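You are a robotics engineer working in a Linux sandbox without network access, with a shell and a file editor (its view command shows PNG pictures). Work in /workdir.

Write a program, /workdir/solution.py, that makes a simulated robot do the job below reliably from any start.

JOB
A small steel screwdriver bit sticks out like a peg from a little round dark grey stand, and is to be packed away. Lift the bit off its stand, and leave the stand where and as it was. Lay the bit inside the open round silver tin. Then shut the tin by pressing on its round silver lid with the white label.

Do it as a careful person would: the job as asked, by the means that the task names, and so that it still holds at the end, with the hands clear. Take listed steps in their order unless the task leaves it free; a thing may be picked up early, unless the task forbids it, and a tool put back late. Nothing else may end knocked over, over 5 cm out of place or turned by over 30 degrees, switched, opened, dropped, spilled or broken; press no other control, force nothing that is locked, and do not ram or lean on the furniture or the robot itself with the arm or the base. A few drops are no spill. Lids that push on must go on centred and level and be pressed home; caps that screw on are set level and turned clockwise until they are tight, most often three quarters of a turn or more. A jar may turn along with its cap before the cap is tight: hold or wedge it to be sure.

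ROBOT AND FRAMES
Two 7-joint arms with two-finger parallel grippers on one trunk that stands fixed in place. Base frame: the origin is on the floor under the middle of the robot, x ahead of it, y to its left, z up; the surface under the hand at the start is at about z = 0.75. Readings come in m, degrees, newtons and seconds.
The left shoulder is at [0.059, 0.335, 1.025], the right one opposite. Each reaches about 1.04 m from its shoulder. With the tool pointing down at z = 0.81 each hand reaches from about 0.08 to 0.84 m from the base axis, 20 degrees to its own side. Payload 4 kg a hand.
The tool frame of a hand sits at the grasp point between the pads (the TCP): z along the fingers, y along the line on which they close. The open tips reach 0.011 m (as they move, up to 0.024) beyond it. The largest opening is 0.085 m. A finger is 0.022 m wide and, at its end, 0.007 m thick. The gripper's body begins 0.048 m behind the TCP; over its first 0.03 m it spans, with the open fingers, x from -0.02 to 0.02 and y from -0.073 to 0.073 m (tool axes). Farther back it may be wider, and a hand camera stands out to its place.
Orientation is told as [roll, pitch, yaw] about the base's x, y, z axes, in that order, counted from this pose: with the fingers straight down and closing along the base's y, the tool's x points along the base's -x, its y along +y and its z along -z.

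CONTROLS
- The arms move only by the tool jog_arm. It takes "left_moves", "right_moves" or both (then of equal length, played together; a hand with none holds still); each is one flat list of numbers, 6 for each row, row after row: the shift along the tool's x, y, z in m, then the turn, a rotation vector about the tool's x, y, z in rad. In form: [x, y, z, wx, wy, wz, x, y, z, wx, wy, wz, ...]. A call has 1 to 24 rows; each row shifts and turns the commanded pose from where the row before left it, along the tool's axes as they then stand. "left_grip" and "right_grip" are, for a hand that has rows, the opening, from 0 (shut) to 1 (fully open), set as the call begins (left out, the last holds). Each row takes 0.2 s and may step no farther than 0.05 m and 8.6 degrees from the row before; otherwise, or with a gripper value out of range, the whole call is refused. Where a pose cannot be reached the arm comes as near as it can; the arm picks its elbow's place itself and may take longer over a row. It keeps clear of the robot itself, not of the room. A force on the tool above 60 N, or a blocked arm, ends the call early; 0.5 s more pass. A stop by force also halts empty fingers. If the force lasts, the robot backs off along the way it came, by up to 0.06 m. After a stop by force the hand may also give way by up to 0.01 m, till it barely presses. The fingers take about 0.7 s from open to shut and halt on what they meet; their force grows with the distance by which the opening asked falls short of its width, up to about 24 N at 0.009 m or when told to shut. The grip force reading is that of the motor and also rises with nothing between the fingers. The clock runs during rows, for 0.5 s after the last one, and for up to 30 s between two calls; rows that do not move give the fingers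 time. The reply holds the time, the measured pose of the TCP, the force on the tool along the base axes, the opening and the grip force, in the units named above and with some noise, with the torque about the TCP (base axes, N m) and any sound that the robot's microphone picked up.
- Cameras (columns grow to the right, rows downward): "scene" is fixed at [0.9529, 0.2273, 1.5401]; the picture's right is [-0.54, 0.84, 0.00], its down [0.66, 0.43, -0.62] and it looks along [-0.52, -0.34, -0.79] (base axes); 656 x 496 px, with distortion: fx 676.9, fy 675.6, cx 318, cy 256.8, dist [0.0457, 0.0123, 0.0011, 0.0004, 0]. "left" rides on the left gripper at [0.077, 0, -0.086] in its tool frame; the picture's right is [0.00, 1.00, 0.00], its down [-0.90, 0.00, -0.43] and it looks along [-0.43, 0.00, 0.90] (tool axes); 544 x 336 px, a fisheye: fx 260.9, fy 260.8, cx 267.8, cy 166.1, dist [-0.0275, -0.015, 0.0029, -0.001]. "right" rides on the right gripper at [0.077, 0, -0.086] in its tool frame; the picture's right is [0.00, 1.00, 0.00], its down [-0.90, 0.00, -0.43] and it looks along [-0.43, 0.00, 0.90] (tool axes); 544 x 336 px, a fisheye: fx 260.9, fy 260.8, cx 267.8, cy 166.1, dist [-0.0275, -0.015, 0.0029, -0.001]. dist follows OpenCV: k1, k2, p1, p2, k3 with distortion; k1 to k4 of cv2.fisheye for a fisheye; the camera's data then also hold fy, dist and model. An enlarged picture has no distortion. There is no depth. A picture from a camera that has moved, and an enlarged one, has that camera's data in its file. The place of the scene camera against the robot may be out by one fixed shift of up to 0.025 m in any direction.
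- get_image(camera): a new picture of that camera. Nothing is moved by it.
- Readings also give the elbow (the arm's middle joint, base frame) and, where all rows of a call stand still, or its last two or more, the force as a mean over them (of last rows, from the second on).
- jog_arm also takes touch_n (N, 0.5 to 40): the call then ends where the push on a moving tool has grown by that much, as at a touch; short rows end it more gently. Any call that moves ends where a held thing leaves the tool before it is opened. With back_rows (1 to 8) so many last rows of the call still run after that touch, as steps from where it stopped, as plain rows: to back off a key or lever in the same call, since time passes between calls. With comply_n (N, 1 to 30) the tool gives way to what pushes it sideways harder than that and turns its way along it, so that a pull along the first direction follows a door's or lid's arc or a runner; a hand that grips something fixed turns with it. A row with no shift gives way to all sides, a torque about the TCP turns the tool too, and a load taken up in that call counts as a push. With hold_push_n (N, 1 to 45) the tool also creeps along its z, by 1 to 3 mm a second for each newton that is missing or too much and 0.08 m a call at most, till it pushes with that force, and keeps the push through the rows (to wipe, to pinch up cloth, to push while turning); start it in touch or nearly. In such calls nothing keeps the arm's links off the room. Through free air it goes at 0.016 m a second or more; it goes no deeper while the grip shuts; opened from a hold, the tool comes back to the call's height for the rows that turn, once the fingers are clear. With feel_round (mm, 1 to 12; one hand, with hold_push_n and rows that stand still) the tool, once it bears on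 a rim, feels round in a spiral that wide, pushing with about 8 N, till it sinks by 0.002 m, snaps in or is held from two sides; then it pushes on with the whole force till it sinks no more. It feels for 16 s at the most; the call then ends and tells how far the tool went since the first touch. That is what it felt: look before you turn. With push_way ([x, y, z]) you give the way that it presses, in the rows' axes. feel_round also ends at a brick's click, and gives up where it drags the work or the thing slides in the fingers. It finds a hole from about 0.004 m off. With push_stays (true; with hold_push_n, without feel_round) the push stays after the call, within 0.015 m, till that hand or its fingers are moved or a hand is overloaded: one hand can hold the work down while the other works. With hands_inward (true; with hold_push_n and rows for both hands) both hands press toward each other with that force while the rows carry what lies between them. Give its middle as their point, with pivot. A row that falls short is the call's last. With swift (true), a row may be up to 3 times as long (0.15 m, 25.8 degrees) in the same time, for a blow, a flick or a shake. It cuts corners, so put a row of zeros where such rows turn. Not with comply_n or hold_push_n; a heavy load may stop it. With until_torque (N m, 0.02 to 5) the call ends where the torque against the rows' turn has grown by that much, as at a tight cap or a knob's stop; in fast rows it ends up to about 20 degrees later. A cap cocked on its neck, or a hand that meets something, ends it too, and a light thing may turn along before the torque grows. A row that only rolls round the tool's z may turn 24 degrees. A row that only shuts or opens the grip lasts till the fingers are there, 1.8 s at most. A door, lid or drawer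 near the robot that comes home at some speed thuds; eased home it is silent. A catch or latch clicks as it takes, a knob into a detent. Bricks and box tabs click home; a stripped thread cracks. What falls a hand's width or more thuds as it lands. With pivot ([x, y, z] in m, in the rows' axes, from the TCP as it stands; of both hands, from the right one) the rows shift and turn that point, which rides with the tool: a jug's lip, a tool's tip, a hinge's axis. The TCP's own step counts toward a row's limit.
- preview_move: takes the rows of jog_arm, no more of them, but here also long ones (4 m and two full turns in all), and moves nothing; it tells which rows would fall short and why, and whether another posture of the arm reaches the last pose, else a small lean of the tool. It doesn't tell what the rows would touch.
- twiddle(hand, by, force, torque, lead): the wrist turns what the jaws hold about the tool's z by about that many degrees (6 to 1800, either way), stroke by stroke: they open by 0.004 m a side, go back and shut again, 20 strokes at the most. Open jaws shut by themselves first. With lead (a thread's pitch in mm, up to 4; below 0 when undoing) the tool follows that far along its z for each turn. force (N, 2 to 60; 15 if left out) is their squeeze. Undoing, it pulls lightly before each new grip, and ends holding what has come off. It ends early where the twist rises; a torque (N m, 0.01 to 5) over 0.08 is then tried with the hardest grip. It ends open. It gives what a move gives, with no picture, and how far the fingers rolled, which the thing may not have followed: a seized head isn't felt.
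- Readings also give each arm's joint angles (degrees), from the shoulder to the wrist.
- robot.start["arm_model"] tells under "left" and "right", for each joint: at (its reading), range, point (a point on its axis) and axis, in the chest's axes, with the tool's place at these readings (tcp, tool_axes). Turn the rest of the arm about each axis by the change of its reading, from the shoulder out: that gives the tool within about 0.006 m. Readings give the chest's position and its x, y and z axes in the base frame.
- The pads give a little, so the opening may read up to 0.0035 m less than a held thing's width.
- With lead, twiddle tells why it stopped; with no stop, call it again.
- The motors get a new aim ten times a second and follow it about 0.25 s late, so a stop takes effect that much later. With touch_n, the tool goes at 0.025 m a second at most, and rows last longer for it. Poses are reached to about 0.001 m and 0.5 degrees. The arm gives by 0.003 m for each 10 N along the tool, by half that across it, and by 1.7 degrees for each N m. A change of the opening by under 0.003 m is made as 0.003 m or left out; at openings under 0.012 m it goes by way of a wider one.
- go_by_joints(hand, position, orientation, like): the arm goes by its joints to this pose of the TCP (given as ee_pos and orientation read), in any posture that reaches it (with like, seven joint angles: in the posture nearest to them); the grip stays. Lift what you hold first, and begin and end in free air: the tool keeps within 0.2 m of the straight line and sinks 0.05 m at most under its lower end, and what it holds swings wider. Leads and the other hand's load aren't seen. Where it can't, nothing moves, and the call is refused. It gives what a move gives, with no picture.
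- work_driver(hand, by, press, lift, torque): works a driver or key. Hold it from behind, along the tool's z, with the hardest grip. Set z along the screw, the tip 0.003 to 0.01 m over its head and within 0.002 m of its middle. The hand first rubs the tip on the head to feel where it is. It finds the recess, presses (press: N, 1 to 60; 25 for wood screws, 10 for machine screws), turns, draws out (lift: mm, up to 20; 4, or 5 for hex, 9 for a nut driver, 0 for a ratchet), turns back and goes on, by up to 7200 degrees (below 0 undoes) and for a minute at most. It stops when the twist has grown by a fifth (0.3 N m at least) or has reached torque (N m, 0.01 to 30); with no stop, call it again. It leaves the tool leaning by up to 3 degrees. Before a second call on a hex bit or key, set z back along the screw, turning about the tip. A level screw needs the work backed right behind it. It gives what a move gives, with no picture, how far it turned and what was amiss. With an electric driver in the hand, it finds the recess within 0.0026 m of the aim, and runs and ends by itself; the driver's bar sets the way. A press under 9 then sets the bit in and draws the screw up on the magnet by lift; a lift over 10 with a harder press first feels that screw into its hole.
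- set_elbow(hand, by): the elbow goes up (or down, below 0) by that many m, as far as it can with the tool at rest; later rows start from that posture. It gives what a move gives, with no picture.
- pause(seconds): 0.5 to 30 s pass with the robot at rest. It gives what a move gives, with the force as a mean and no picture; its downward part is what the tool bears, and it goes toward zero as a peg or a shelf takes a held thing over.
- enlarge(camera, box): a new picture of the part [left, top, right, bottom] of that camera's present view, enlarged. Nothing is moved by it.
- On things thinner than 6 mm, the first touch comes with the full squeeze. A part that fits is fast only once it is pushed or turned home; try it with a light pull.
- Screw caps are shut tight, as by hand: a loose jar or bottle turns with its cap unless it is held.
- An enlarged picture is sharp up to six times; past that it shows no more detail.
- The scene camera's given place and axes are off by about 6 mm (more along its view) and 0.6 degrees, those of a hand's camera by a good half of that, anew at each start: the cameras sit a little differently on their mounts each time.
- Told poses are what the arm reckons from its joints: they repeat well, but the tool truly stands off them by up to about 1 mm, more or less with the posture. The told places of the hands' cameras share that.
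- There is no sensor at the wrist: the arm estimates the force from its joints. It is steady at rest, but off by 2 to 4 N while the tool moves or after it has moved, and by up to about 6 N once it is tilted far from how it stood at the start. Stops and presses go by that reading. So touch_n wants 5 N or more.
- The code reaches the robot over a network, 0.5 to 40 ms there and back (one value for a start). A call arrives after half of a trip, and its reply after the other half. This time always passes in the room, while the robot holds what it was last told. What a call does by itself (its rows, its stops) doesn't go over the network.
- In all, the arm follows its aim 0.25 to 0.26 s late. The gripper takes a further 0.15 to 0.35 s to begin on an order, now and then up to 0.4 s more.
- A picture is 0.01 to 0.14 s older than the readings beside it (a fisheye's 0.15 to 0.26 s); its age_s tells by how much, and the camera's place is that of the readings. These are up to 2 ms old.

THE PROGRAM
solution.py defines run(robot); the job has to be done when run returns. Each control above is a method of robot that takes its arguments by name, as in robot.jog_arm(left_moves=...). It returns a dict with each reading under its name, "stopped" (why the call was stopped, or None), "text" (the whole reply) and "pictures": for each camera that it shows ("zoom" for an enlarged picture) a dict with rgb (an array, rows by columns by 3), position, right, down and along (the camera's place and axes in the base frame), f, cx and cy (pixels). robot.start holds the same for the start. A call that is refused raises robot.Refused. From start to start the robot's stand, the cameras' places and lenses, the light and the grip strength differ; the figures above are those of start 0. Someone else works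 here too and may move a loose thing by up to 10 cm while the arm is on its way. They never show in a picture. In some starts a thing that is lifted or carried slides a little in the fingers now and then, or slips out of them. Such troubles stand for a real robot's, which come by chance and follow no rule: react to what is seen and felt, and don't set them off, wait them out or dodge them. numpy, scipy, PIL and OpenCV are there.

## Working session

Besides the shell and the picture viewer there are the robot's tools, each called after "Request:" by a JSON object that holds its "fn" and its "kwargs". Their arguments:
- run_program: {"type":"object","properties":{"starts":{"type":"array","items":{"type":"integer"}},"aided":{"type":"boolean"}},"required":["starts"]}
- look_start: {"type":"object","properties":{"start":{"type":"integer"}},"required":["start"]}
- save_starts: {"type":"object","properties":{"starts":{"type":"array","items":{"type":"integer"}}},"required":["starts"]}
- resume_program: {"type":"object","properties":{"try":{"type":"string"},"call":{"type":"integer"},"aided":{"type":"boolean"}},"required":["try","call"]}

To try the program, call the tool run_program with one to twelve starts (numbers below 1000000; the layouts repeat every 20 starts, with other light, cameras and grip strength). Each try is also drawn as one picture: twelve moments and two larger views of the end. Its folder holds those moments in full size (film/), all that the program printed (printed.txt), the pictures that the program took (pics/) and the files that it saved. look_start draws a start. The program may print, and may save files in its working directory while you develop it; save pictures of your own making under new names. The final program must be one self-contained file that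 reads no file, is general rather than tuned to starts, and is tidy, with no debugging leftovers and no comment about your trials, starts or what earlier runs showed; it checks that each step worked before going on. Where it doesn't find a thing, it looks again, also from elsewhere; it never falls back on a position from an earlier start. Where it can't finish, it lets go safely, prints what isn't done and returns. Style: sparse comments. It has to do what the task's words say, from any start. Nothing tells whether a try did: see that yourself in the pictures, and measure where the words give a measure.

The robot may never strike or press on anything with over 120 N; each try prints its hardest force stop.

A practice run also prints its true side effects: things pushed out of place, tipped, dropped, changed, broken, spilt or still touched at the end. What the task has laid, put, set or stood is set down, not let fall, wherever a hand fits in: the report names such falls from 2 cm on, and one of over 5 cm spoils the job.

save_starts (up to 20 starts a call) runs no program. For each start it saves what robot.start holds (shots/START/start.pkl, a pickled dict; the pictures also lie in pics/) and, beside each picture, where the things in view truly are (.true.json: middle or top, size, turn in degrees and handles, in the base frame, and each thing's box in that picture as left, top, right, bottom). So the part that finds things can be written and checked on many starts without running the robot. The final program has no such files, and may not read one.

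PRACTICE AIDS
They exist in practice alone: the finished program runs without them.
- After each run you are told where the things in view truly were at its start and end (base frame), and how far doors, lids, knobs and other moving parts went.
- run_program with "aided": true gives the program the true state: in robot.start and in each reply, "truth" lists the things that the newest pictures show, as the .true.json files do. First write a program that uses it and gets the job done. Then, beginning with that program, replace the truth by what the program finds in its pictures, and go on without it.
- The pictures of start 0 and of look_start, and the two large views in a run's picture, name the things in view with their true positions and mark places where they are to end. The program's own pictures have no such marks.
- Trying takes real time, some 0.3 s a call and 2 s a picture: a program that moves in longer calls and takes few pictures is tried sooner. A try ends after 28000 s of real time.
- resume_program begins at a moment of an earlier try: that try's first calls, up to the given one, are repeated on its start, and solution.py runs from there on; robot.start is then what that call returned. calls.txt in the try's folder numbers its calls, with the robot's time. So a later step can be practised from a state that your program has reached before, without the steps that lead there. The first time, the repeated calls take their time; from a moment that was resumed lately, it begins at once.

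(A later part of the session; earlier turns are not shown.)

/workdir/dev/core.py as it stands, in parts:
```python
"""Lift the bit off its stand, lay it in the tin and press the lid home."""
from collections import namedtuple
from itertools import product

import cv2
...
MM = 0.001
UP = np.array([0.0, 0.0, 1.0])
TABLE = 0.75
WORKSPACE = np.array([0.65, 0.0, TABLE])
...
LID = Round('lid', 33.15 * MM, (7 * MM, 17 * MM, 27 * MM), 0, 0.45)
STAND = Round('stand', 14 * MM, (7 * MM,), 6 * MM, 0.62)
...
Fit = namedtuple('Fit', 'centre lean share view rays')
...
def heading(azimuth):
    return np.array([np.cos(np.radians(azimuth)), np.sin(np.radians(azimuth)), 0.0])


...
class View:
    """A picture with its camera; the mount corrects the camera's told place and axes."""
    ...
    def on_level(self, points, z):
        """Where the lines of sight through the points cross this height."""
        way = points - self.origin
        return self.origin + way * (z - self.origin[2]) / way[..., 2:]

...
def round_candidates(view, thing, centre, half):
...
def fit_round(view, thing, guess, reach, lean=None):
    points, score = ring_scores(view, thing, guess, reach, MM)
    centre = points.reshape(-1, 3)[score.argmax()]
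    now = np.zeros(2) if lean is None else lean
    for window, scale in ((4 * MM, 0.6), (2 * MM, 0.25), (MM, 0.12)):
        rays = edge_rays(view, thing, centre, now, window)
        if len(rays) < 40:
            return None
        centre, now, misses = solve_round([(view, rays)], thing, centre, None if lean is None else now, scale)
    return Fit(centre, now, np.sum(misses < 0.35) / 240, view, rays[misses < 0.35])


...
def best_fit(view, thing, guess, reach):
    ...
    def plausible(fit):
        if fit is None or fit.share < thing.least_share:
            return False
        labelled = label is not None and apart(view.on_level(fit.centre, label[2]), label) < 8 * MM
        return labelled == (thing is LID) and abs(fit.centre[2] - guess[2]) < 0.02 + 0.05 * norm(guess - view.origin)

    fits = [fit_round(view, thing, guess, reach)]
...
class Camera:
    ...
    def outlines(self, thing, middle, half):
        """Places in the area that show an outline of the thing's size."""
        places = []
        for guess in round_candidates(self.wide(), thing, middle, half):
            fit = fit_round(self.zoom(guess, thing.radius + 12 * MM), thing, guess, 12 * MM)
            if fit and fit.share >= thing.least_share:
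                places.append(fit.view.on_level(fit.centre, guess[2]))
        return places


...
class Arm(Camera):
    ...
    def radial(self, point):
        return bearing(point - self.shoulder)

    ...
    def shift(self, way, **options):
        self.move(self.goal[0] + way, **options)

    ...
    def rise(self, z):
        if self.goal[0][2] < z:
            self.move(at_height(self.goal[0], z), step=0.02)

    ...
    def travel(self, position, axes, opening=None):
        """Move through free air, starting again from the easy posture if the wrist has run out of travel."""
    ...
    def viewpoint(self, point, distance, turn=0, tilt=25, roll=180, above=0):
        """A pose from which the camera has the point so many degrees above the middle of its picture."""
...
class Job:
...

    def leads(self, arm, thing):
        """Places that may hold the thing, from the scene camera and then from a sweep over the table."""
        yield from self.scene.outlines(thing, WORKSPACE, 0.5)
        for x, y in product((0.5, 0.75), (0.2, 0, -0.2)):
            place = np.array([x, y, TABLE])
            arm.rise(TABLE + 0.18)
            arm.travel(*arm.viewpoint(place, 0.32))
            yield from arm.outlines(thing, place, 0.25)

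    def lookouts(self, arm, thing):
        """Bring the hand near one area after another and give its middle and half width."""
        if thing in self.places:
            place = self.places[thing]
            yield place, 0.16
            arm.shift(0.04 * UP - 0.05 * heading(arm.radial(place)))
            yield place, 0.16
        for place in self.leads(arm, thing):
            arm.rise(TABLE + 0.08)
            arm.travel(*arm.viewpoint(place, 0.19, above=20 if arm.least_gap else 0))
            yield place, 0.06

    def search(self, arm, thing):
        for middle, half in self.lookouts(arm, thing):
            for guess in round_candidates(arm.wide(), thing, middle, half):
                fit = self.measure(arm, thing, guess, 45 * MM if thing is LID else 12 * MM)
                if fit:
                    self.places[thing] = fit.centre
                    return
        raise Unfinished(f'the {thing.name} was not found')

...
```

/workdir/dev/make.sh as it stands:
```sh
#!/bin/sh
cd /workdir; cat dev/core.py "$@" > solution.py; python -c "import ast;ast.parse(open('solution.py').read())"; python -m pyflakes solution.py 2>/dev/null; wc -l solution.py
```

```bash
cd /workdir && grep -v '^  #' runs/028_start93/say.txt | cut -c1-220; grep -c PREVIEW runs/028_*/say.txt; grep '^  #' runs/028_start93/say.txt | cut -c1-200 | head -30
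```

```text
< round_candidates . stand [0.65 0.   0.75] 0.5 = [[0.664 0.144 0.757], [0.634 0.15  0.757], [0.888 0.174 0.757], [ 0.762 -0.272  0.757], [ 0.818 -0.096  0.757], [0.784 0.36  0.757], [ 0.944 -0.068  0.757], [0.914 0.164 
< outlines scene stand [0.65 0.   0.75] 0.5 = [] 0.7s pic 15
< round_candidates . lid [0.65 0.   0.75] 0.5 = [[0.624 0.072 0.777], [0.616 0.102 0.757], [0.906 0.16  0.757], [0.906 0.142 0.767]] 0.2s pic 16
< outlines scene lid [0.65 0.   0.75] 0.5 = [[0.6236 0.0715 0.777 ], [0.6142 0.1046 0.757 ]] 0.4s pic 20
< round_candidates . tin [0.65 0.   0.75] 0.5 = [[0.622 0.076 0.772], [0.906 0.134 0.772], [0.656 0.138 0.772], [0.852 0.274 0.772]] 0.1s pic 21
< outlines scene tin [0.65 0.   0.75] 0.5 = [[0.6212 0.0796 0.772 ]] 0.3s pic 25
> search . right stand
< round_candidates . stand [0.65 0.   0.75] 0.5 = [[0.664 0.144 0.757], [0.634 0.15  0.757], [0.888 0.174 0.757], [ 0.762 -0.272  0.757], [ 0.818 -0.096  0.757], [0.784 0.36  0.757], [0.628 0.08  0.757], [ 0.946 -0.066  
< outlines scene stand [0.65 0.   0.75] 0.5 = [] 0.8s pic 38
< round_candidates . stand [0.5  0.2  0.75] 0.25 = [[0.666 0.134 0.757], [0.64  0.134 0.757], [0.544 0.072 0.757], [0.586 0.132 0.757], [0.56  0.182 0.757], [0.546 0.048 0.757], [ 0.386 -0.012  0.757], [0.642 0.048 0.757
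< outlines right stand [0.5  0.2  0.75] 0.25 = [[0.5815 0.1788 0.757 ], [0.5814 0.1789 0.757 ], [0.5815 0.1789 0.757 ]] 0.7s pic 51
< round_candidates . stand [0.5815 0.1788 0.757 ] 0.06 = [[0.6415 0.1348 0.757 ], [0.5895 0.1328 0.757 ], [0.5835 0.2028 0.757 ], [0.6055 0.1788 0.757 ], [0.5715 0.1608 0.757 ], [0.5615 0.1788 0.757 ], [0.5215 0.1508 0.7
< measure . right stand [0.6415 0.1348 0.757 ] 0.012 = None 0.1s pic 53
< measure . right stand [0.5895 0.1328 0.757 ] 0.012 = None 0.1s pic 54
< measure . right stand [0.5835 0.2028 0.757 ] 0.012 = None 0.0s pic 55
< measure . right stand [0.6055 0.1788 0.757 ] 0.012 = None 0.0s pic 56
< measure . right stand [0.5715 0.1608 0.757 ] 0.012 = None 0.1s pic 57
< measure . right stand [0.5615 0.1788 0.757 ] 0.012 = None 0.1s pic 58
< measure . right stand [0.5215 0.1508 0.757 ] 0.012 = None 0.0s pic 59
< round_candidates . stand [0.5814 0.1789 0.757 ] 0.06 = [[0.6414 0.1349 0.757 ], [0.5894 0.1329 0.757 ], [0.5834 0.2029 0.757 ], [0.6054 0.1789 0.757 ], [0.5614 0.1809 0.757 ], [0.5214 0.1509 0.757 ]] 0.0s pic 60
< measure . right stand [0.6414 0.1349 0.757 ] 0.012 = None 0.1s pic 61
< measure . right stand [0.5894 0.1329 0.757 ] 0.012 = None 0.1s pic 62
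< measure . right stand [0.5834 0.2029 0.757 ] 0.012 = None 0.0s pic 63
< measure . right stand [0.6054 0.1789 0.757 ] 0.012 = None 0.1s pic 64
< measure . right stand [0.5614 0.1809 0.757 ] 0.012 = None 0.1s pic 65
< measure . right stand [0.5214 0.1509 0.757 ] 0.012 = None 0.0s pic 66
< round_candidates . stand [0.5815 0.1789 0.757 ] 0.06 = [[0.6415 0.1349 0.757 ], [0.5895 0.1349 0.757 ], [0.5835 0.2029 0.757 ], [0.6055 0.1769 0.757 ], [0.5615 0.1789 0.757 ], [0.5215 0.1529 0.757 ]] 0.0s pic 67
< measure . right stand [0.6415 0.1349 0.757 ] 0.012 = None 0.1s pic 68
< measure . right stand [0.5895 0.1349 0.757 ] 0.012 = None 0.0s pic 69
< measure . right stand [0.5835 0.2029 0.757 ] 0.012 = None 0.0s pic 70
< measure . right stand [0.6055 0.1769 0.757 ] 0.012 = None 0.0s pic 71
< measure . right stand [0.5615 0.1789 0.757 ] 0.012 = None 0.0s pic 72
< measure . right stand [0.5215 0.1529 0.757 ] 0.012 = None 0.0s pic 73
< round_candidates . stand [0.5  0.   0.75] 0.25 = [[0.666 0.134 0.757], [0.64  0.132 0.757], [ 0.512 -0.134  0.757], [0.566 0.16  0.757], [0.566 0.196 0.757], [0.586 0.128 0.757], [ 0.51  -0.162  0.757], [0.598 0.196 0.
< outlines right stand [0.5  0.   0.75] 0.25 = [[0.6285 0.0732 0.757 ]] 0.7s pic 86
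< round_candidates . stand [0.6285 0.0732 0.757 ] 0.06 = [[0.6685 0.1332 0.757 ], [0.6405 0.1332 0.757 ], [0.6005 0.0752 0.757 ], [0.6325 0.0232 0.757 ], [0.6265 0.0932 0.757 ], [0.6445 0.0572 0.757 ], [0.6205 0.0472 0.7
< measure . right stand [0.6685 0.1332 0.757 ] 0.012 = None 0.1s pic 88
< measure . right stand [0.6405 0.1332 0.757 ] 0.012 = None 0.0s pic 89
< measure . right stand [0.6005 0.0752 0.757 ] 0.012 = None 0.0s pic 90
< measure . right stand [0.6325 0.0232 0.757 ] 0.012 = None 0.1s pic 91
< measure . right stand [0.6265 0.0932 0.757 ] 0.012 = None 0.0s pic 92
< measure . right stand [0.6445 0.0572 0.757 ] 0.012 = None 0.0s pic 93
< measure . right stand [0.6205 0.0472 0.757 ] 0.012 = None 0.0s pic 94
< measure . right stand [0.5925 0.1272 0.757 ] 0.012 = None 0.0s pic 95
< round_candidates . stand [ 0.5  -0.2   0.75] 0.25 = [[ 0.466 -0.328  0.757], [ 0.524 -0.442  0.757], [ 0.446 -0.444  0.757], [ 0.39  -0.088  0.757], [ 0.75  -0.27   0.757], [ 0.454 -0.356  0.757], [ 0.372 -0.128  0.757
< outlines right stand [ 0.5  -0.2   0.75] 0.25 = [] 0.6s pic 108
< round_candidates . stand [0.75 0.2  0.75] 0.25 = [[0.664 0.136 0.757], [0.958 0.204 0.757], [0.762 0.068 0.757], [0.962 0.126 0.757], [0.81  0.314 0.757], [0.638 0.136 0.757], [0.882 0.162 0.757], [0.61  0.262 0.757]] 
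< outlines right stand [0.75 0.2  0.75] 0.25 = [] 0.7s pic 121
< round_candidates . stand [0.75 0.   0.75] 0.25 = [[ 0.816 -0.094  0.757], [0.666 0.138 0.757], [0.638 0.138 0.757], [ 0.734 -0.132  0.757], [0.884 0.158 0.757], [0.616 0.054 0.757], [ 0.938 -0.006  0.757], [ 0.876 -0.0
< outlines right stand [0.75 0.   0.75] 0.25 = [[ 0.8167 -0.0966  0.757 ]] 0.8s pic 134
< round_candidates . stand [ 0.8167 -0.0966  0.757 ] 0.06 = [[ 0.8207 -0.0966  0.757 ], [ 0.8767 -0.0746  0.757 ], [ 0.7987 -0.1346  0.757 ]] 0.0s pic 135
< measure . right stand [ 0.8207 -0.0966  0.757 ] 0.012 = Fit([ 0.8194 -0.0977  0.757 ] lean [0. 0.] share 1.00) 0.0s pic 136
< search . right stand = None 5.8s pic 136
> search . left lid
< round_candidates . lid [0.65 0.   0.75] 0.5 = [[0.624 0.072 0.777], [0.616 0.102 0.757], [0.906 0.16  0.757], [0.906 0.142 0.767]] 0.3s pic 137
< outlines scene lid [0.65 0.   0.75] 0.5 = [[0.6236 0.0715 0.777 ], [0.6142 0.1046 0.757 ]] 0.5s pic 141
< round_candidates . lid [0.6236 0.0715 0.777 ] 0.06 = [[0.6316 0.0715 0.767 ], [0.6636 0.1155 0.757 ]] 0.0s pic 142
< measure . left lid [0.6316 0.0715 0.767 ] 0.045 = None 0.1s pic 143
< measure . left lid [0.6636 0.1155 0.757 ] 0.045 = None 0.4s pic 144
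< round_candidates . lid [0.6142 0.1046 0.757 ] 0.06 = [[0.6302 0.0706 0.767 ], [0.5942 0.1646 0.777 ], [0.6622 0.1166 0.757 ], [0.6562 0.1546 0.777 ]] 0.0s pic 145
< measure . left lid [0.6302 0.0706 0.767 ] 0.045 = None 0.1s pic 146
< measure . left lid [0.5942 0.1646 0.777 ] 0.045 = None 0.2s pic 147
< measure . left lid [0.6622 0.1166 0.757 ] 0.045 = None 0.1s pic 148
< measure . left lid [0.6562 0.1546 0.777 ] 0.045 = Fit([0.5908 0.1811 0.7569] lean [0. 0.] share 0.81) 0.3s pic 149
< search . left lid = None 1.8s pic 149
> search . left tin
< round_candidates . tin [0.65 0.   0.75] 0.5 = [[0.624 0.078 0.772], [0.906 0.134 0.772], [0.654 0.138 0.772], [ 0.928 -0.072  0.772]] 0.2s pic 150
< outlines scene tin [0.65 0.   0.75] 0.5 = [] 0.4s pic 154
< round_candidates . tin [0.5  0.2  0.75] 0.25 = [[0.632 0.072 0.772], [0.586 0.182 0.772], [0.656 0.12  0.772], [0.446 0.364 0.772]] 0.0s pic 155
< outlines left tin [0.5  0.2  0.75] 0.25 = [[0.6305 0.0711 0.772 ], [0.5857 0.1821 0.772 ]] 0.2s pic 159
< round_candidates . tin [0.6305 0.0711 0.772 ] 0.06 = [[0.6305 0.0711 0.772 ], [0.6605 0.1111 0.772 ]] 0.0s pic 160
< measure . left tin [0.6305 0.0711 0.772 ] 0.012 = Fit([0.6303 0.0718 0.772 ] lean [0. 0.] share 1.00) 0.1s pic 161
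< search . left tin = None 0.7s pic 161
runs/028_start11/say.txt:0
runs/028_start12/say.txt:0
runs/028_start39/say.txt:0
runs/028_start41/say.txt:0
runs/028_start53/say.txt:0
runs/028_start57/say.txt:0
runs/028_start74/say.txt:0
runs/028_start76/say.txt:0
runs/028_start79/say.txt:0
runs/028_start82/say.txt:0
runs/028_start93/say.txt:0
runs/028_start97/say.txt:0
  #6 jog l 3.5 [0.418, 0.1922, 1.0755] [-0.1, 0.1, 0.1] F [0.0, 0.0, -0.1] gap 0.0851 q [-10, 14, -39, 89, 8, 81, 150] 
  #7 go_ l 11.9 [0.4499, 0.3303, 1.0] [-0.1, 10.0, 180.0] F [-0.5, 1.3, 1.3] gap 0.0851 q [-14, 8, -16, 108, 3, 54, -3] 
  #8 jog r 13.2 [0.3309, -0.5489, 1.0709] [0.1, 0.0, 0.0] F [0.1, 0.4, 0.2] gap 0.0851 q [-30, 5, 10, 96, -1, 78, -140] 
  #9 go_ r 20.8 [0.4501, -0.33, 0.9996] [-0.1, 10.1, -179.9] F [0.6, -0.2, 0.8] gap 0.0851 q [-16, 8, -18, 108, 3, 54, -3] 
  #47 jog r 26.7 [0.4809, 0.1771, 0.9595] [0.1, 25.0, -129.5] F [0.8, 0.3, -0.3] gap 0.0851 q [34, 39, -30, 78, 28, 44, -20] 
  #63 jog r 30.2 [0.5593, 0.1555, 0.836] [-0.1, 25.0, -135.3] F [-0.2, 0.0, -0.6] gap 0.0851 q [32, 51, -23, 78, 33, 32, -23] 
  #74 jog r 32.5 [0.5589, 0.1558, 0.8363] [-0.1, 25.1, -135.3] F [-0.3, 0.1, -0.5] gap 0.0851 q [32, 51, -23, 78, 33, 32, -23] 
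  #84 jog r 34.7 [0.5594, 0.1565, 0.8367] [-0.1, 25.1, -135.3] F [0.6, 0.2, -0.2] gap 0.0851 q [32, 51, -23, 78, 33, 32, -23] 
  #94 jog r 37.8 [0.5589, 0.1564, 0.9302] [-0.1, 25.1, -135.3] F [0.2, 0.9, -0.4] gap 0.0851 q [30, 45, -28, 72, 29, 44, -18] 
  #96 jog r 39.3 [0.4756, -0.0189, 0.9593] [0.1, 25.4, -142.9] F [0.4, -0.1, 0.0] gap 0.0851 q [14, 21, -30, 107, 24, 31, -21] 
  #112 jog r 42.8 [0.6034, 0.0551, 0.8366] [-0.1, 25.0, -144.4] F [0.9, -0.8, 0.3] gap 0.0851 q [24, 47, -20, 85, 31, 27, -24] 
  #124 jog r 46.0 [0.6028, 0.0546, 0.9301] [-0.1, 25.2, -144.4] F [0.0, -0.3, -1.0] gap 0.0851 q [20, 40, -27, 80, 28, 40, -20] 
  #126 jog r 48.3 [0.4706, -0.209, 0.9589] [0.0, 25.1, -163.1] F [0.7, 0.7, -0.8] gap 0.0851 q [-9, 10, -28, 122, 12, 25, -10] 
  #142 jog r 53.9 [0.7123, 0.169, 0.9568] [-0.3, 29.8, -142.4] F [-0.4, -0.2, -0.7] gap 0.0851 q [30, 60, -27, 37, 27, 57, -9] 
  #158 jog r 58.1 [0.7225, -0.0119, 0.9589] [0.0, 24.8, -154.2] F [1.0, 0.1, 0.3] gap 0.0851 q [14, 48, -26, 58, 26, 53, -14] 
  #174 jog r 62.5 [0.7859, -0.1063, 0.8366] [-0.2, 25.0, -162.7] F [-0.2, -0.1, -0.4] gap 0.0851 q [8, 58, -21, 60, 27, 40, -15] 
  #179 jog r 64.9 [0.7091, -0.1309, 0.95] [-0.1, 25.1, -162.7] F [0.9, -0.4, -0.8] gap 0.0851 q [3, 41, -25, 75, 25, 44, -16] 
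  #180 go_ r 67.3 [0.4497, -0.3295, 1.0008] [0.0, 10.3, -179.8] F [1.0, 0.0, -0.8] gap 0.0851 q [-19, 8, -22, 108, 4, 54, -4] 
  #187 jog l 70.0 [0.5945, 0.0843, 0.8564] [-0.1, 24.7, 155.2] F [-0.5, 1.4, 0.8] gap 0.0851 q [15, 37, -14, 101, 25, 20, -22] 
  #193 jog l 72.3 [0.5843, 0.1166, 0.8367] [0.0, 24.9, 157.5] F [-1.6, 2.3, 1.0] gap 0.0851 q [15, 36, -10, 107, 25, 14, -23] 
  #206 jog l 76.1 [0.5848, 0.1173, 0.9295] [0.0, 25.0, 157.5] F [0.0, 0.7, -0.8] gap 0.0851 q [8, 28, -19, 101, 20, 29, -17] 
  #208 jog l 77.5 [0.4701, 0.209, 0.9594] [-0.1, 25.1, 163.2] F [0.0, 0.5, -0.1] gap 0.0851 q [-5, 9, -24, 122, 10, 25, -9] 
  #216 jog l 80.7 [0.6015, 0.0839, 0.8508] [0.1, 25.0, 155.4] F [0.6, 0.6, 1.0] gap 0.0851 q [14, 38, -15, 100, 27, 20, -24] 
```

```bash
cd /workdir && cat > /tmp/t1.py <<'E'
import sys,pickle,glob
sys.path.insert(0,'dev')
from core import *
from PIL import Image
ims=[]
for r in sorted(glob.glob('runs/028_*')):
    L=pickle.load(open(r+'/log.pkl','rb'))
    sc=[e for e in L if e['h']=='scene']
    wide=View(sc[1]['zoom'],np.zeros(6))
    cands=round_candidates(wide,STAND,WORKSPACE,0.5)
    out=[]
    for g,e in zip(cands,sc[2:]):
        v=View(e['zoom'],np.zeros(6));f=fit_round(v,STAND,g,12*MM)
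        if f and f.share>0.25: out.append('%s sh %.2f dz %.3f'%(g[:2].round(2),f.share,f.centre[2]-g[2]))
        if r[-2:] in('39','41','93') and 0.8<g[0]<0.9 and -0.18<g[1]<-0.07: ims.append(cv2.resize(e['zoom']['rgb'],(328,328)))
    if r[-2:] in('39','41','93'): ims.append(cv2.resize(sc[1]['zoom']['rgb'],(434,328)))
    print(r,out)
Image.fromarray(np.vstack([np.hstack(ims[i:i+2]) for i in range(0,len(ims)-1,2)]) if len(ims)==6 else np.hstack(ims)).save('/tmp/m.png')
E
python /tmp/t1.py
```

```text
runs/028_start11 ['[ 0.84 -0.1 ] sh 0.76 dz 0.020', '[0.61 0.04] sh 0.52 dz 0.342']
runs/028_start12 ['[ 0.88 -0.16] sh 0.96 dz 0.010', '[1.03 0.15] sh 0.27 dz -0.006', '[ 0.94 -0.13] sh 0.31 dz 0.067']
runs/028_start39 ['[ 0.83 -0.09] sh 0.61 dz 0.013', '[0.6 0.1] sh 0.32 dz 0.278', '[0.88 0.01] sh 0.31 dz 0.070']
runs/028_start41 ['[ 0.88 -0.16] sh 0.49 dz 0.007', '[0.67 0.01] sh 0.53 dz 0.361', '[ 0.93 -0.06] sh 0.28 dz 0.099']
runs/028_start53 ['[ 0.81 -0.09] sh 0.70 dz 0.016', '[ 0.94 -0.06] sh 0.30 dz 0.063', '[0.58 0.22] sh 0.55 dz 0.414', '[0.87 0.  ] sh 0.32 dz 0.069']
runs/028_start57 ['[ 0.81 -0.09] sh 0.71 dz -0.003', '[0.96 0.21] sh 0.46 dz -0.230', '[0.58 0.1 ] sh 0.53 dz 0.488', '[0.59 0.21] sh 0.41 dz 0.412', '[0.58 0.21] sh 0.40 dz 0.410']
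runs/028_start74 ['[ 0.87 -0.16] sh 0.89 dz 0.003', '[1.02 0.14] sh 0.29 dz -0.024', '[ 0.99 -0.06] sh 0.31 dz 0.068', '[ 0.93 -0.07] sh 0.29 dz 0.088']
runs/028_start76 ['[0.7  0.04] sh 0.48 dz 0.378', '[0.66 0.15] sh 0.28 dz 0.091', '[0.66 0.02] sh 0.52 dz 0.372', '[ 0.89 -0.15] sh 0.82 dz -0.001', '[0.69 0.  ] sh 0.48 dz 0.379']
runs/028_start79 ['[ 0.82 -0.09] sh 0.78 dz 0.002', '[0.97 0.21] sh 0.32 dz -0.083', '[0.97 0.14] sh 0.34 dz -0.079', '[0.6 0.1] sh 0.52 dz 0.402', '[0.88 0.  ] sh 0.27 dz 0.134', '[ 0.88 -0.07] sh 0.32 dz 0.066']
runs/028_start82 ['[ 0.83 -0.12] sh 0.97 dz 0.021', '[ 0.78 -0.3 ] sh 0.26 dz 0.040', '[ 0.89 -0.11] sh 0.30 dz 0.063']
runs/028_start93 ['[0.66 0.14] sh 0.26 dz 0.028', '[ 0.82 -0.1 ] sh 0.42 dz -0.004', '[0.6  0.09] sh 0.53 dz 0.357']
runs/028_start97 ['[ 0.8  -0.09] sh 0.91 dz 0.001', '[0.95 0.2 ] sh 0.30 dz -0.034', '[0.95 0.14] sh 0.29 dz -0.096', '[ 0.86 -0.  ] sh 0.32 dz 0.096', '[0.93 0.  ] sh 0.32 dz 0.069']
```

View /tmp/m.png

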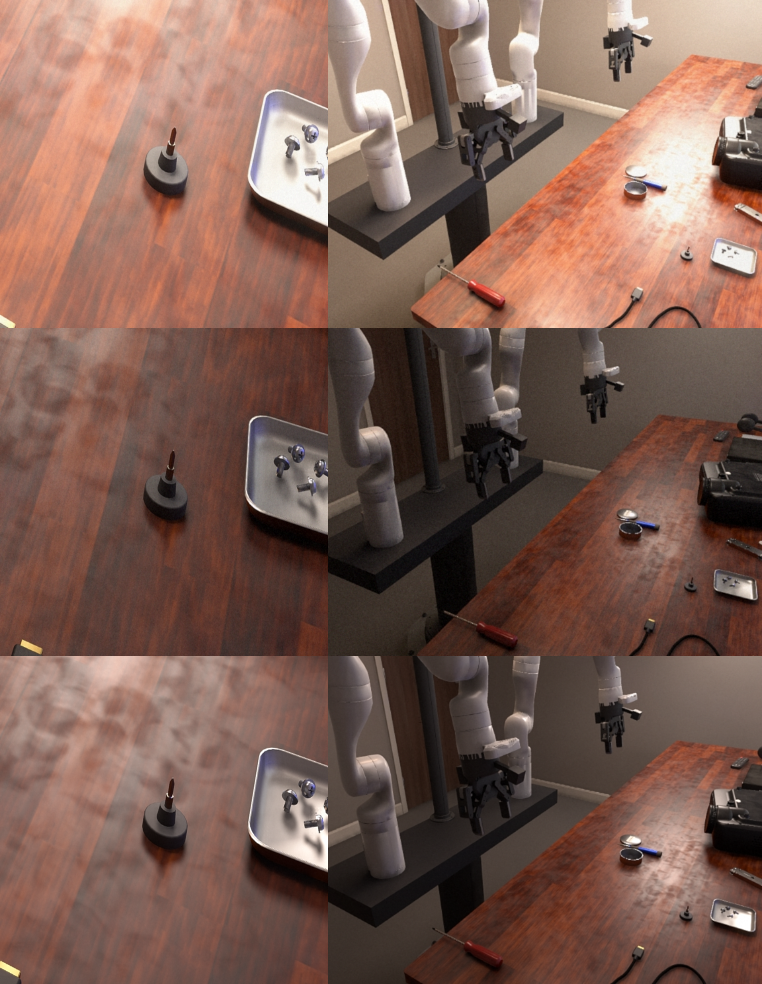

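```bash
cd /workdir && python - <<'E'
s=open('dev/core.py').read()
s=s.replace('''    return Fit(centre, now, np.sum(misses < 0.35) / 240, view, rays[misses < 0.35])
''','''    if abs(centre[2] - guess[2]) > 0.02 + 0.05 * norm(guess - view.origin):
        return None
    return Fit(centre, now, np.sum(misses < 0.35) / 240, view, rays[misses < 0.35])
''')
s=s.replace('''        return labelled == (thing is LID) and abs(fit.centre[2] - guess[2]) < 0.02 + 0.05 * norm(guess - view.origin)
''','''        return labelled == (thing is LID)
''')
s=s.replace('''            if fit and fit.share >= thing.least_share:
                places.append(fit.view.on_level(fit.centre, guess[2]))
        return places
''','''            if fit and fit.share > 0.38:
                places.append(fit.view.on_level(fit.centre, guess[2]))
        return places
''')
a=s.index("    def leads(self");b=s.index("    def search(self")
s=s[:a]+'''    def leads(self, arm, thing):
        """Places that may hold the thing, as seen from where the cameras are and then from all over the table."""
        for camera in (self.scene, arm):
            yield from camera.outlines(thing, WORKSPACE, 0.5)
        for y, x in product((0, 0.2 * arm.side, -0.2 * arm.side), (0.75, 0.5)):
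            place = np.array([x, y, TABLE])
            with suppress(Blocked):
                arm.rise(TABLE + 0.18)
                arm.travel(*arm.viewpoint(place, 0.32))
                yield from arm.outlines(thing, place, 0.25)

    def lookouts(self, arm, thing):
        """Bring the hand near one area after another and give its middle and half width."""
        if thing in self.places:
            place = self.places[thing]
            yield place, 0.16
            with suppress(Blocked):
                arm.shift(0.04 * UP - 0.05 * heading(arm.radial(place)))
                yield place, 0.16
        for place in self.leads(arm, thing):
            with suppress(Blocked):
                arm.rise(TABLE + 0.08)
                arm.travel(*arm.viewpoint(place, 0.19, above=20 if arm.least_gap else 0))
                yield place, 0.06

'''+s[b:]
s=s.replace("from collections import namedtuple\n","from collections import namedtuple\nfrom contextlib import suppress\n")
open('dev/core.py','w').write(s)
E
dev/make.sh dev/hooks.py
```

```text
1059 solution.py
```

Request:
{"fn": "run_program", "kwargs": {"starts": [39,53,76,93,41,97,15,67]}}

```text
start 39: the program ran to its end; ended at 383 s after 453 calls; force stops 1, the hardest at 60 N; side effects: none; picture: runs/029_start39/film.png
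truly, at the start (base frame, m): bit stand middle [0.825, -0.1, 0.758], turned -90.0 degrees; cross bit middle [0.825, -0.1, 0.771], turned -90.0 degrees; spares tin middle [0.63, 0.07, 0.761], turned -90.0 degrees; tin lid middle [0.59, 0.18, 0.754], turned -90.0 degrees; precision screwdriver middle [0.64, 0.134, 0.757], turned 83.0 degrees; cross-head screwdriver middle [0.454, -0.45, 0.761], turned -90.0 degrees; lens cap middle [0.783, 0.317, 0.822], turned -78.0 degrees; focus ring middle [0.792, 0.319, 0.822], turned to 20.0 degrees (shut 0.0, open 120.0); tilt foot middle [0.826, 0.394, 0.857], turned -78.0 degrees
truly, at the end (base frame, m): bit stand middle [0.835, -0.094, 0.758], turned -100.0 degrees; cross bit middle [0.815, -0.102, 0.752], turned 165.0 degrees; spares tin middle [0.63, 0.07, 0.761], turned -90.0 degrees; cross-head screwdriver middle [0.454, -0.45, 0.761], turned -90.0 degrees; tin lid middle [0.59, 0.18, 0.754], turned -90.0 degrees; flat bit middle [0.575, 0.134, 0.755], turned 83.0 degrees; precision screwdriver middle [0.64, 0.134, 0.757], turned 83.0 degrees; lens cap middle [0.783, 0.317, 0.822], turned -78.0 degrees; focus ring middle [0.792, 0.319, 0.822], turned to 20.0 degrees (shut 0.0, open 120.0); tilt foot middle [0.826, 0.394, 0.857], turned -78.0 degrees; video lead plug middle [0.77, -0.271, 0.755], turned 0.0 degrees
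truly, parts that move: focus ring turns from 0 (shut) to 120 (open) degrees: 20 at the start, 20 to 20 on the way, 20 at the end; outer pliers handle turns from 0 (shut) to 172 (open) degrees: -0 at the start, -0 to -0 on the way, -0 at the end; pliers jaw turns from 0 (shut) to 25 (open) degrees: 0 at the start, 0 to 0 on the way, 0 at the end; inner pliers handle turns from 0 (shut) to 172 (open) degrees: -0 at the start, -0 to -0 on the way, -0 at the end
The bit slipped out of the fingers; looking for it.
The bit slipped out of the fingers; looking for it.
Not done: the bit is not in the tin and the tin is not shut (the bit could not be brought into the tin).

start 53: the program ran to its end; ended at 262 s after 298 calls; force stops 0; side effects: none; picture: runs/029_start53/film.png
truly, at the start (base frame, m): bit stand middle [0.825, -0.1, 0.758], turned -90.0 degrees; cross bit middle [0.825, -0.1, 0.771], turned -90.0 degrees; spares tin middle [0.63, 0.07, 0.761], turned -90.0 degrees; tin lid middle [0.59, 0.18, 0.754], turned -90.0 degrees; precision screwdriver middle [0.64, 0.134, 0.757], turned 83.0 degrees; lens cap middle [0.783, 0.317, 0.822], turned -78.0 degrees; focus ring middle [0.792, 0.319, 0.822], turned to 20.0 degrees (shut 0.0, open 120.0); cross-head screwdriver middle [0.454, -0.45, 0.761], turned -90.0 degrees; tilt foot middle [0.826, 0.394, 0.857], turned -78.0 degrees
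truly, at the end (base frame, m): bit stand middle [0.824, -0.1, 0.758], turned -90.0 degrees; cross bit middle [0.621, 0.069, 0.754], turned 117.0 degrees; spares tin middle [0.631, 0.065, 0.761], turned -88.0 degrees; cross-head screwdriver middle [0.454, -0.45, 0.761], turned -90.0 degrees; flat bit middle [0.575, 0.134, 0.755], turned 83.0 degrees; precision screwdriver middle [0.64, 0.134, 0.757], turned 83.0 degrees; lens cap middle [0.783, 0.317, 0.822], turned -78.0 degrees; focus ring middle [0.792, 0.319, 0.822], turned to 20.0 degrees (shut 0.0, open 120.0); tin lid middle [0.631, 0.065, 0.77], turned 173.0 degrees; video lead plug middle [0.77, -0.271, 0.755], turned 0.0 degrees
truly, parts that move: focus ring turns from 0 (shut) to 120 (open) degrees: 20 at the start, 20 to 20 on the way, 20 at the end; outer pliers handle turns from 0 (shut) to 172 (open) degrees: -0 at the start, -0 to -0 on the way, -0 at the end; inner pliers handle turns from 0 (shut) to 172 (open) degrees: -0 at the start, -0 to -0 on the way, -0 at the end; first bracket arm slides from -46 (shut) to 24 (open) mm: -0 at the start, -0 to -0 on the way, -0 at the end; pliers jaw turns from 0 (shut) to 25 (open) degrees: 0 at the start, 0 to 0 on the way, 0 at the end
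The bit slipped out of the fingers; looking for it.
The bit slipped out of the fingers; looking for it.
The bit lies in the tin and the lid is pressed home.

start 76: the program ran to its end; ended at 247 s after 279 calls; force stops 0; side effects: none; picture: runs/029_start76/film.png
truly, at the start (base frame, m): bit stand middle [0.875, -0.15, 0.758], turned -90.0 degrees; cross bit middle [0.875, -0.15, 0.771], turned -90.0 degrees; spares tin middle [0.68, 0.02, 0.761], turned -90.0 degrees; tin lid middle [0.64, 0.13, 0.754], turned -90.0 degrees; precision screwdriver middle [0.69, 0.084, 0.757], turned 83.0 degrees; cross-head screwdriver middle [0.504, -0.5, 0.761], turned -90.0 degrees; lens cap middle [0.833, 0.267, 0.822], turned -78.0 degrees; focus ring middle [0.842, 0.269, 0.822], turned to 20.0 degrees (shut 0.0, open 120.0); video lead plug middle [0.82, -0.321, 0.755], turned 0.0 degrees; tilt foot middle [0.876, 0.344, 0.857], turned -78.0 degrees; rubber foot middle [0.93, 0.255, 0.868], turned -78.0 degrees
truly, at the end (base frame, m): bit stand middle [0.876, -0.15, 0.758], turned -90.0 degrees; cross bit middle [0.689, 0.021, 0.754], turned 99.0 degrees; spares tin middle [0.68, 0.02, 0.761], turned -86.0 degrees; cross-head screwdriver middle [0.504, -0.5, 0.761], turned -90.0 degrees; flat bit middle [0.625, 0.084, 0.755], turned 83.0 degrees; lens cap middle [0.833, 0.267, 0.822], turned -78.0 degrees; precision screwdriver middle [0.69, 0.084, 0.757], turned 83.0 degrees; focus ring middle [0.842, 0.269, 0.822], turned to 20.0 degrees (shut 0.0, open 120.0); video lead plug middle [0.82, -0.321, 0.755], turned 0.0 degrees; tin lid middle [0.68, 0.02, 0.77], turned 175.0 degrees
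truly, parts that move: focus ring turns from 0 (shut) to 120 (open) degrees: 20 at the start, 20 to 20 on the way, 20 at the end; outer pliers handle turns from 0 (shut) to 172 (open) degrees: -0 at the start, -0 to -0 on the way, -0 at the end; pliers jaw turns from 0 (shut) to 25 (open) degrees: 0 at the start, 0 to 0 on the way, 0 at the end; inner pliers handle turns from 0 (shut) to 172 (open) degrees: -0 at the start, -0 to -0 on the way, -0 at the end; first bracket arm slides from -46 (shut) to 24 (open) mm: -0 at the start, -0 to -0 on the way, -0 at the end
The bit lies in the tin and the lid is pressed home.

start 93: the program ran to its end; ended at 259 s after 305 calls; force stops 0; side effects: none; picture: runs/029_start93/film.png
truly, at the start (base frame, m): bit stand middle [0.825, -0.1, 0.758], turned -90.0 degrees; cross bit middle [0.825, -0.1, 0.771], turned -90.0 degrees; spares tin middle [0.63, 0.07, 0.761], turned -90.0 degrees; tin lid middle [0.59, 0.18, 0.754], turned -90.0 degrees; cross-head screwdriver middle [0.454, -0.45, 0.761], turned -90.0 degrees; precision screwdriver middle [0.64, 0.134, 0.757], turned 83.0 degrees
truly, at the end (base frame, m): bit stand middle [0.825, -0.101, 0.758], turned -90.0 degrees; spares tin middle [0.63, 0.067, 0.761], turned -90.0 degrees; cross-head screwdriver middle [0.454, -0.45, 0.761], turned -90.0 degrees; flat bit middle [0.575, 0.134, 0.755], turned 83.0 degrees; precision screwdriver middle [0.64, 0.134, 0.757], turned 83.0 degrees; lens cap middle [0.783, 0.317, 0.822], turned -78.0 degrees; focus ring middle [0.792, 0.319, 0.822], turned to 20.0 degrees (shut 0.0, open 120.0); tin lid middle [0.63, 0.067, 0.77], turned -74.0 degrees; video lead plug middle [0.77, -0.271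, 0.755], turned 0.0 degrees; tilt foot middle [0.826, 0.394, 0.857], turned -78.0 degrees
truly, parts that move: focus ring turns from 0 (shut) to 120 (open) degrees: 20 at the start, 20 to 20 on the way, 20 at the end; outer pliers handle turns from 0 (shut) to 172 (open) degrees: -0 at the start, -0 to -0 on the way, -0 at the end; inner pliers handle turns from 0 (shut) to 172 (open) degrees: -0 at the start, -0 to -0 on the way, -0 at the end; pliers jaw turns from 0 (shut) to 25 (open) degrees: 0 at the start, 0 to 0 on the way, 0 at the end
The bit lies in the tin and the lid is pressed home.

start 41: the program ran to its end; ended at 220 s after 267 calls; force stops 0; side effects: none; picture: runs/029_start41/film.png
truly, at the start (base frame, m): bit stand middle [0.875, -0.15, 0.758], turned -90.0 degrees; cross bit middle [0.875, -0.15, 0.771], turned -90.0 degrees; spares tin middle [0.68, 0.02, 0.761], turned -90.0 degrees; cross-head screwdriver middle [0.504, -0.5, 0.761], turned -90.0 degrees; tin lid middle [0.64, 0.13, 0.754], turned -90.0 degrees; precision screwdriver middle [0.69, 0.084, 0.757], turned 83.0 degrees
truly, at the end (base frame, m): bit stand middle [0.875, -0.15, 0.758], turned -90.0 degrees; cross bit middle [0.689, 0.021, 0.754], turned 100.0 degrees; spares tin middle [0.681, 0.019, 0.761], turned -89.0 degrees; cross-head screwdriver middle [0.504, -0.5, 0.761], turned -90.0 degrees; flat bit middle [0.625, 0.084, 0.755], turned 83.0 degrees; lens cap middle [0.833, 0.267, 0.822], turned -78.0 degrees; precision screwdriver middle [0.69, 0.084, 0.757], turned 83.0 degrees; focus ring middle [0.842, 0.269, 0.822], turned to 20.0 degrees (shut 0.0, open 120.0); video lead plug middle [0.82, -0.321, 0.755], turned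 0.0 degrees; tilt foot middle [0.876, 0.344, 0.857], turned -78.0 degrees
truly, parts that move: focus ring turns from 0 (shut) to 120 (open) degrees: 20 at the start, 20 to 20 on the way, 20 at the end; outer pliers handle turns from 0 (shut) to 172 (open) degrees: -0 at the start, -0 to -0 on the way, -0 at the end; inner pliers handle turns from 0 (shut) to 172 (open) degrees: -0 at the start, -0 to -0 on the way, -0 at the end; pliers jaw turns from 0 (shut) to 25 (open) degrees: 0 at the start, 0 to 0 on the way, 0 at the end
The bit lies in the tin and the lid is pressed home.

start 97: the program ran to its end; ended at 235 s after 259 calls; force stops 0; side effects: none; picture: runs/029_start97/film.png
truly, at the start (base frame, m): bit stand middle [0.825, -0.1, 0.758], turned -90.0 degrees; cross bit middle [0.825, -0.1, 0.771], turned -90.0 degrees; spares tin middle [0.63, 0.07, 0.761], turned -90.0 degrees; tin lid middle [0.59, 0.18, 0.754], turned -90.0 degrees; flat bit middle [0.575, 0.134, 0.755], turned 83.0 degrees; precision screwdriver middle [0.64, 0.134, 0.757], turned 83.0 degrees; lens cap middle [0.783, 0.317, 0.822], turned -78.0 degrees; focus ring middle [0.792, 0.319, 0.822], turned to 20.0 degrees (shut 0.0, open 120.0); tilt foot middle [0.826, 0.394, 0.857], turned -78.0 degrees; rubber foot middle [0.88, 0.305, 0.868], turned -78.0 degrees; cross-head screwdriver middle [0.454, -0.45, 0.761], turned -90.0 degrees
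truly, at the end (base frame, m): bit stand middle [0.824, -0.101, 0.758], turned -90.0 degrees; cross bit middle [0.635, 0.07, 0.754], turned 102.0 degrees; spares tin middle [0.629, 0.069, 0.761], turned -92.0 degrees; cross-head screwdriver middle [0.454, -0.45, 0.761], turned -90.0 degrees; flat bit middle [0.575, 0.134, 0.755], turned 83.0 degrees; precision screwdriver middle [0.64, 0.134, 0.757], turned 83.0 degrees; lens cap middle [0.783, 0.317, 0.822], turned -78.0 degrees; focus ring middle [0.792, 0.319, 0.822], turned to 20.0 degrees (shut 0.0, open 120.0); tin lid middle [0.629, 0.069, 0.77], turned 152.0 degrees; tilt foot middle [0.826, 0.394, 0.857], turned -78.0 degrees; video lead plug middle [0.77, -0.271, 0.755], turned 0.0 degrees; rubber foot middle [0.831, 0.528, 0.868], turned -78.0 degrees
truly, parts that move: focus ring turns from 0 (shut) to 120 (open) degrees: 20 at the start, 20 to 20 on the way, 20 at the end; outer pliers handle turns from 0 (shut) to 172 (open) degrees: -0 at the start, -0 to -0 on the way, -0 at the end; inner pliers handle turns from 0 (shut) to 172 (open) degrees: -0 at the start, -0 to -0 on the way, -0 at the end; pliers jaw turns from 0 (shut) to 25 (open) degrees: 0 at the start, 0 to 0 on the way, 0 at the end
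The bit lies in the tin and the lid is pressed home.

start 15: the program ran to its end; ended at 255 s after 291 calls; force stops 0; side effects: none; picture: runs/029_start15/film.png
truly, at the start (base frame, m): bit stand middle [0.825, -0.1, 0.758], turned -90.0 degrees; cross bit middle [0.825, -0.1, 0.771], turned -90.0 degrees; spares tin middle [0.63, 0.07, 0.761], turned -90.0 degrees; tin lid middle [0.59, 0.18, 0.754], turned -90.0 degrees; precision screwdriver middle [0.64, 0.134, 0.757], turned 83.0 degrees; lens cap middle [0.783, 0.317, 0.822], turned -78.0 degrees; focus ring middle [0.792, 0.319, 0.822], turned to 20.0 degrees (shut 0.0, open 120.0); tilt foot middle [0.826, 0.394, 0.857], turned -78.0 degrees; rubber foot middle [0.88, 0.305, 0.868], turned -78.0 degrees
truly, at the end (base frame, m): bit stand middle [0.825, -0.101, 0.758], turned -90.0 degrees; spares tin middle [0.632, 0.069, 0.761], turned -91.0 degrees; cross-head screwdriver middle [0.454, -0.45, 0.761], turned -90.0 degrees; flat bit middle [0.575, 0.134, 0.755], turned 83.0 degrees; precision screwdriver middle [0.64, 0.134, 0.757], turned 83.0 degrees; lens cap middle [0.783, 0.317, 0.822], turned -78.0 degrees; focus ring middle [0.792, 0.319, 0.822], turned to 20.0 degrees (shut 0.0, open 120.0); tin lid middle [0.632, 0.069, 0.77], turned -49.0 degrees; tilt foot middle [0.826, 0.394, 0.857], turned -78.0 degrees; video lead plug middle [0.77, -0.271, 0.755], turned 0.0 degrees
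truly, parts that move: focus ring turns from 0 (shut) to 120 (open) degrees: 20 at the start, 20 to 20 on the way, 20 at the end; outer pliers handle turns from 0 (shut) to 172 (open) degrees: -0 at the start, -0 to -0 on the way, -0 at the end; pliers jaw turns from 0 (shut) to 25 (open) degrees: 0 at the start, 0 to 0 on the way, 0 at the end; inner pliers handle turns from 0 (shut) to 172 (open) degrees: -0 at the start, -0 to -0 on the way, -0 at the end
The bit lies in the tin and the lid is pressed home.

start 67: the program ran to its end; ended at 245 s after 274 calls; force stops 0; side effects: none; picture: runs/029_start67/film.png
truly, at the start (base frame, m): bit stand middle [0.875, -0.15, 0.758], turned -90.0 degrees; cross bit middle [0.875, -0.15, 0.771], turned -90.0 degrees; spares tin middle [0.68, 0.02, 0.761], turned -90.0 degrees; tin lid middle [0.64, 0.13, 0.754], turned -90.0 degrees; flat bit middle [0.625, 0.084, 0.755], turned 83.0 degrees; cross-head screwdriver middle [0.504, -0.5, 0.761], turned -90.0 degrees; precision screwdriver middle [0.69, 0.084, 0.757], turned 83.0 degrees; video lead plug middle [0.82, -0.321, 0.755], turned 0.0 degrees
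truly, at the end (base frame, m): bit stand middle [0.876, -0.15, 0.758], turned -90.0 degrees; cross bit middle [0.689, 0.021, 0.754], turned 1.0 degrees; spares tin middle [0.68, 0.021, 0.761], turned -92.0 degrees; cross-head screwdriver middle [0.504, -0.5, 0.761], turned -90.0 degrees; flat bit middle [0.625, 0.084, 0.755], turned 83.0 degrees; lens cap middle [0.833, 0.267, 0.822], turned -78.0 degrees; precision screwdriver middle [0.69, 0.084, 0.757], turned 83.0 degrees; focus ring middle [0.842, 0.269, 0.822], turned to 20.0 degrees (shut 0.0, open 120.0); video lead plug middle [0.82, -0.321, 0.755], turned 0.0 degrees; tin lid middle [0.68, 0.021, 0.77], turned 154.0 degrees
truly, parts that move: focus ring turns from 0 (shut) to 120 (open) degrees: 20 at the start, 20 to 20 on the way, 20 at the end; outer pliers handle turns from 0 (shut) to 172 (open) degrees: -0 at the start, -0 to -0 on the way, -0 at the end; inner pliers handle turns from 0 (shut) to 172 (open) degrees: -0 at the start, -0 to -0 on the way, -0 at the end; pliers jaw turns from 0 (shut) to 25 (open) degrees: 0 at the start, 0 to 0 on the way, 0 at the end
The bit lies in the tin and the lid is pressed home.
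```

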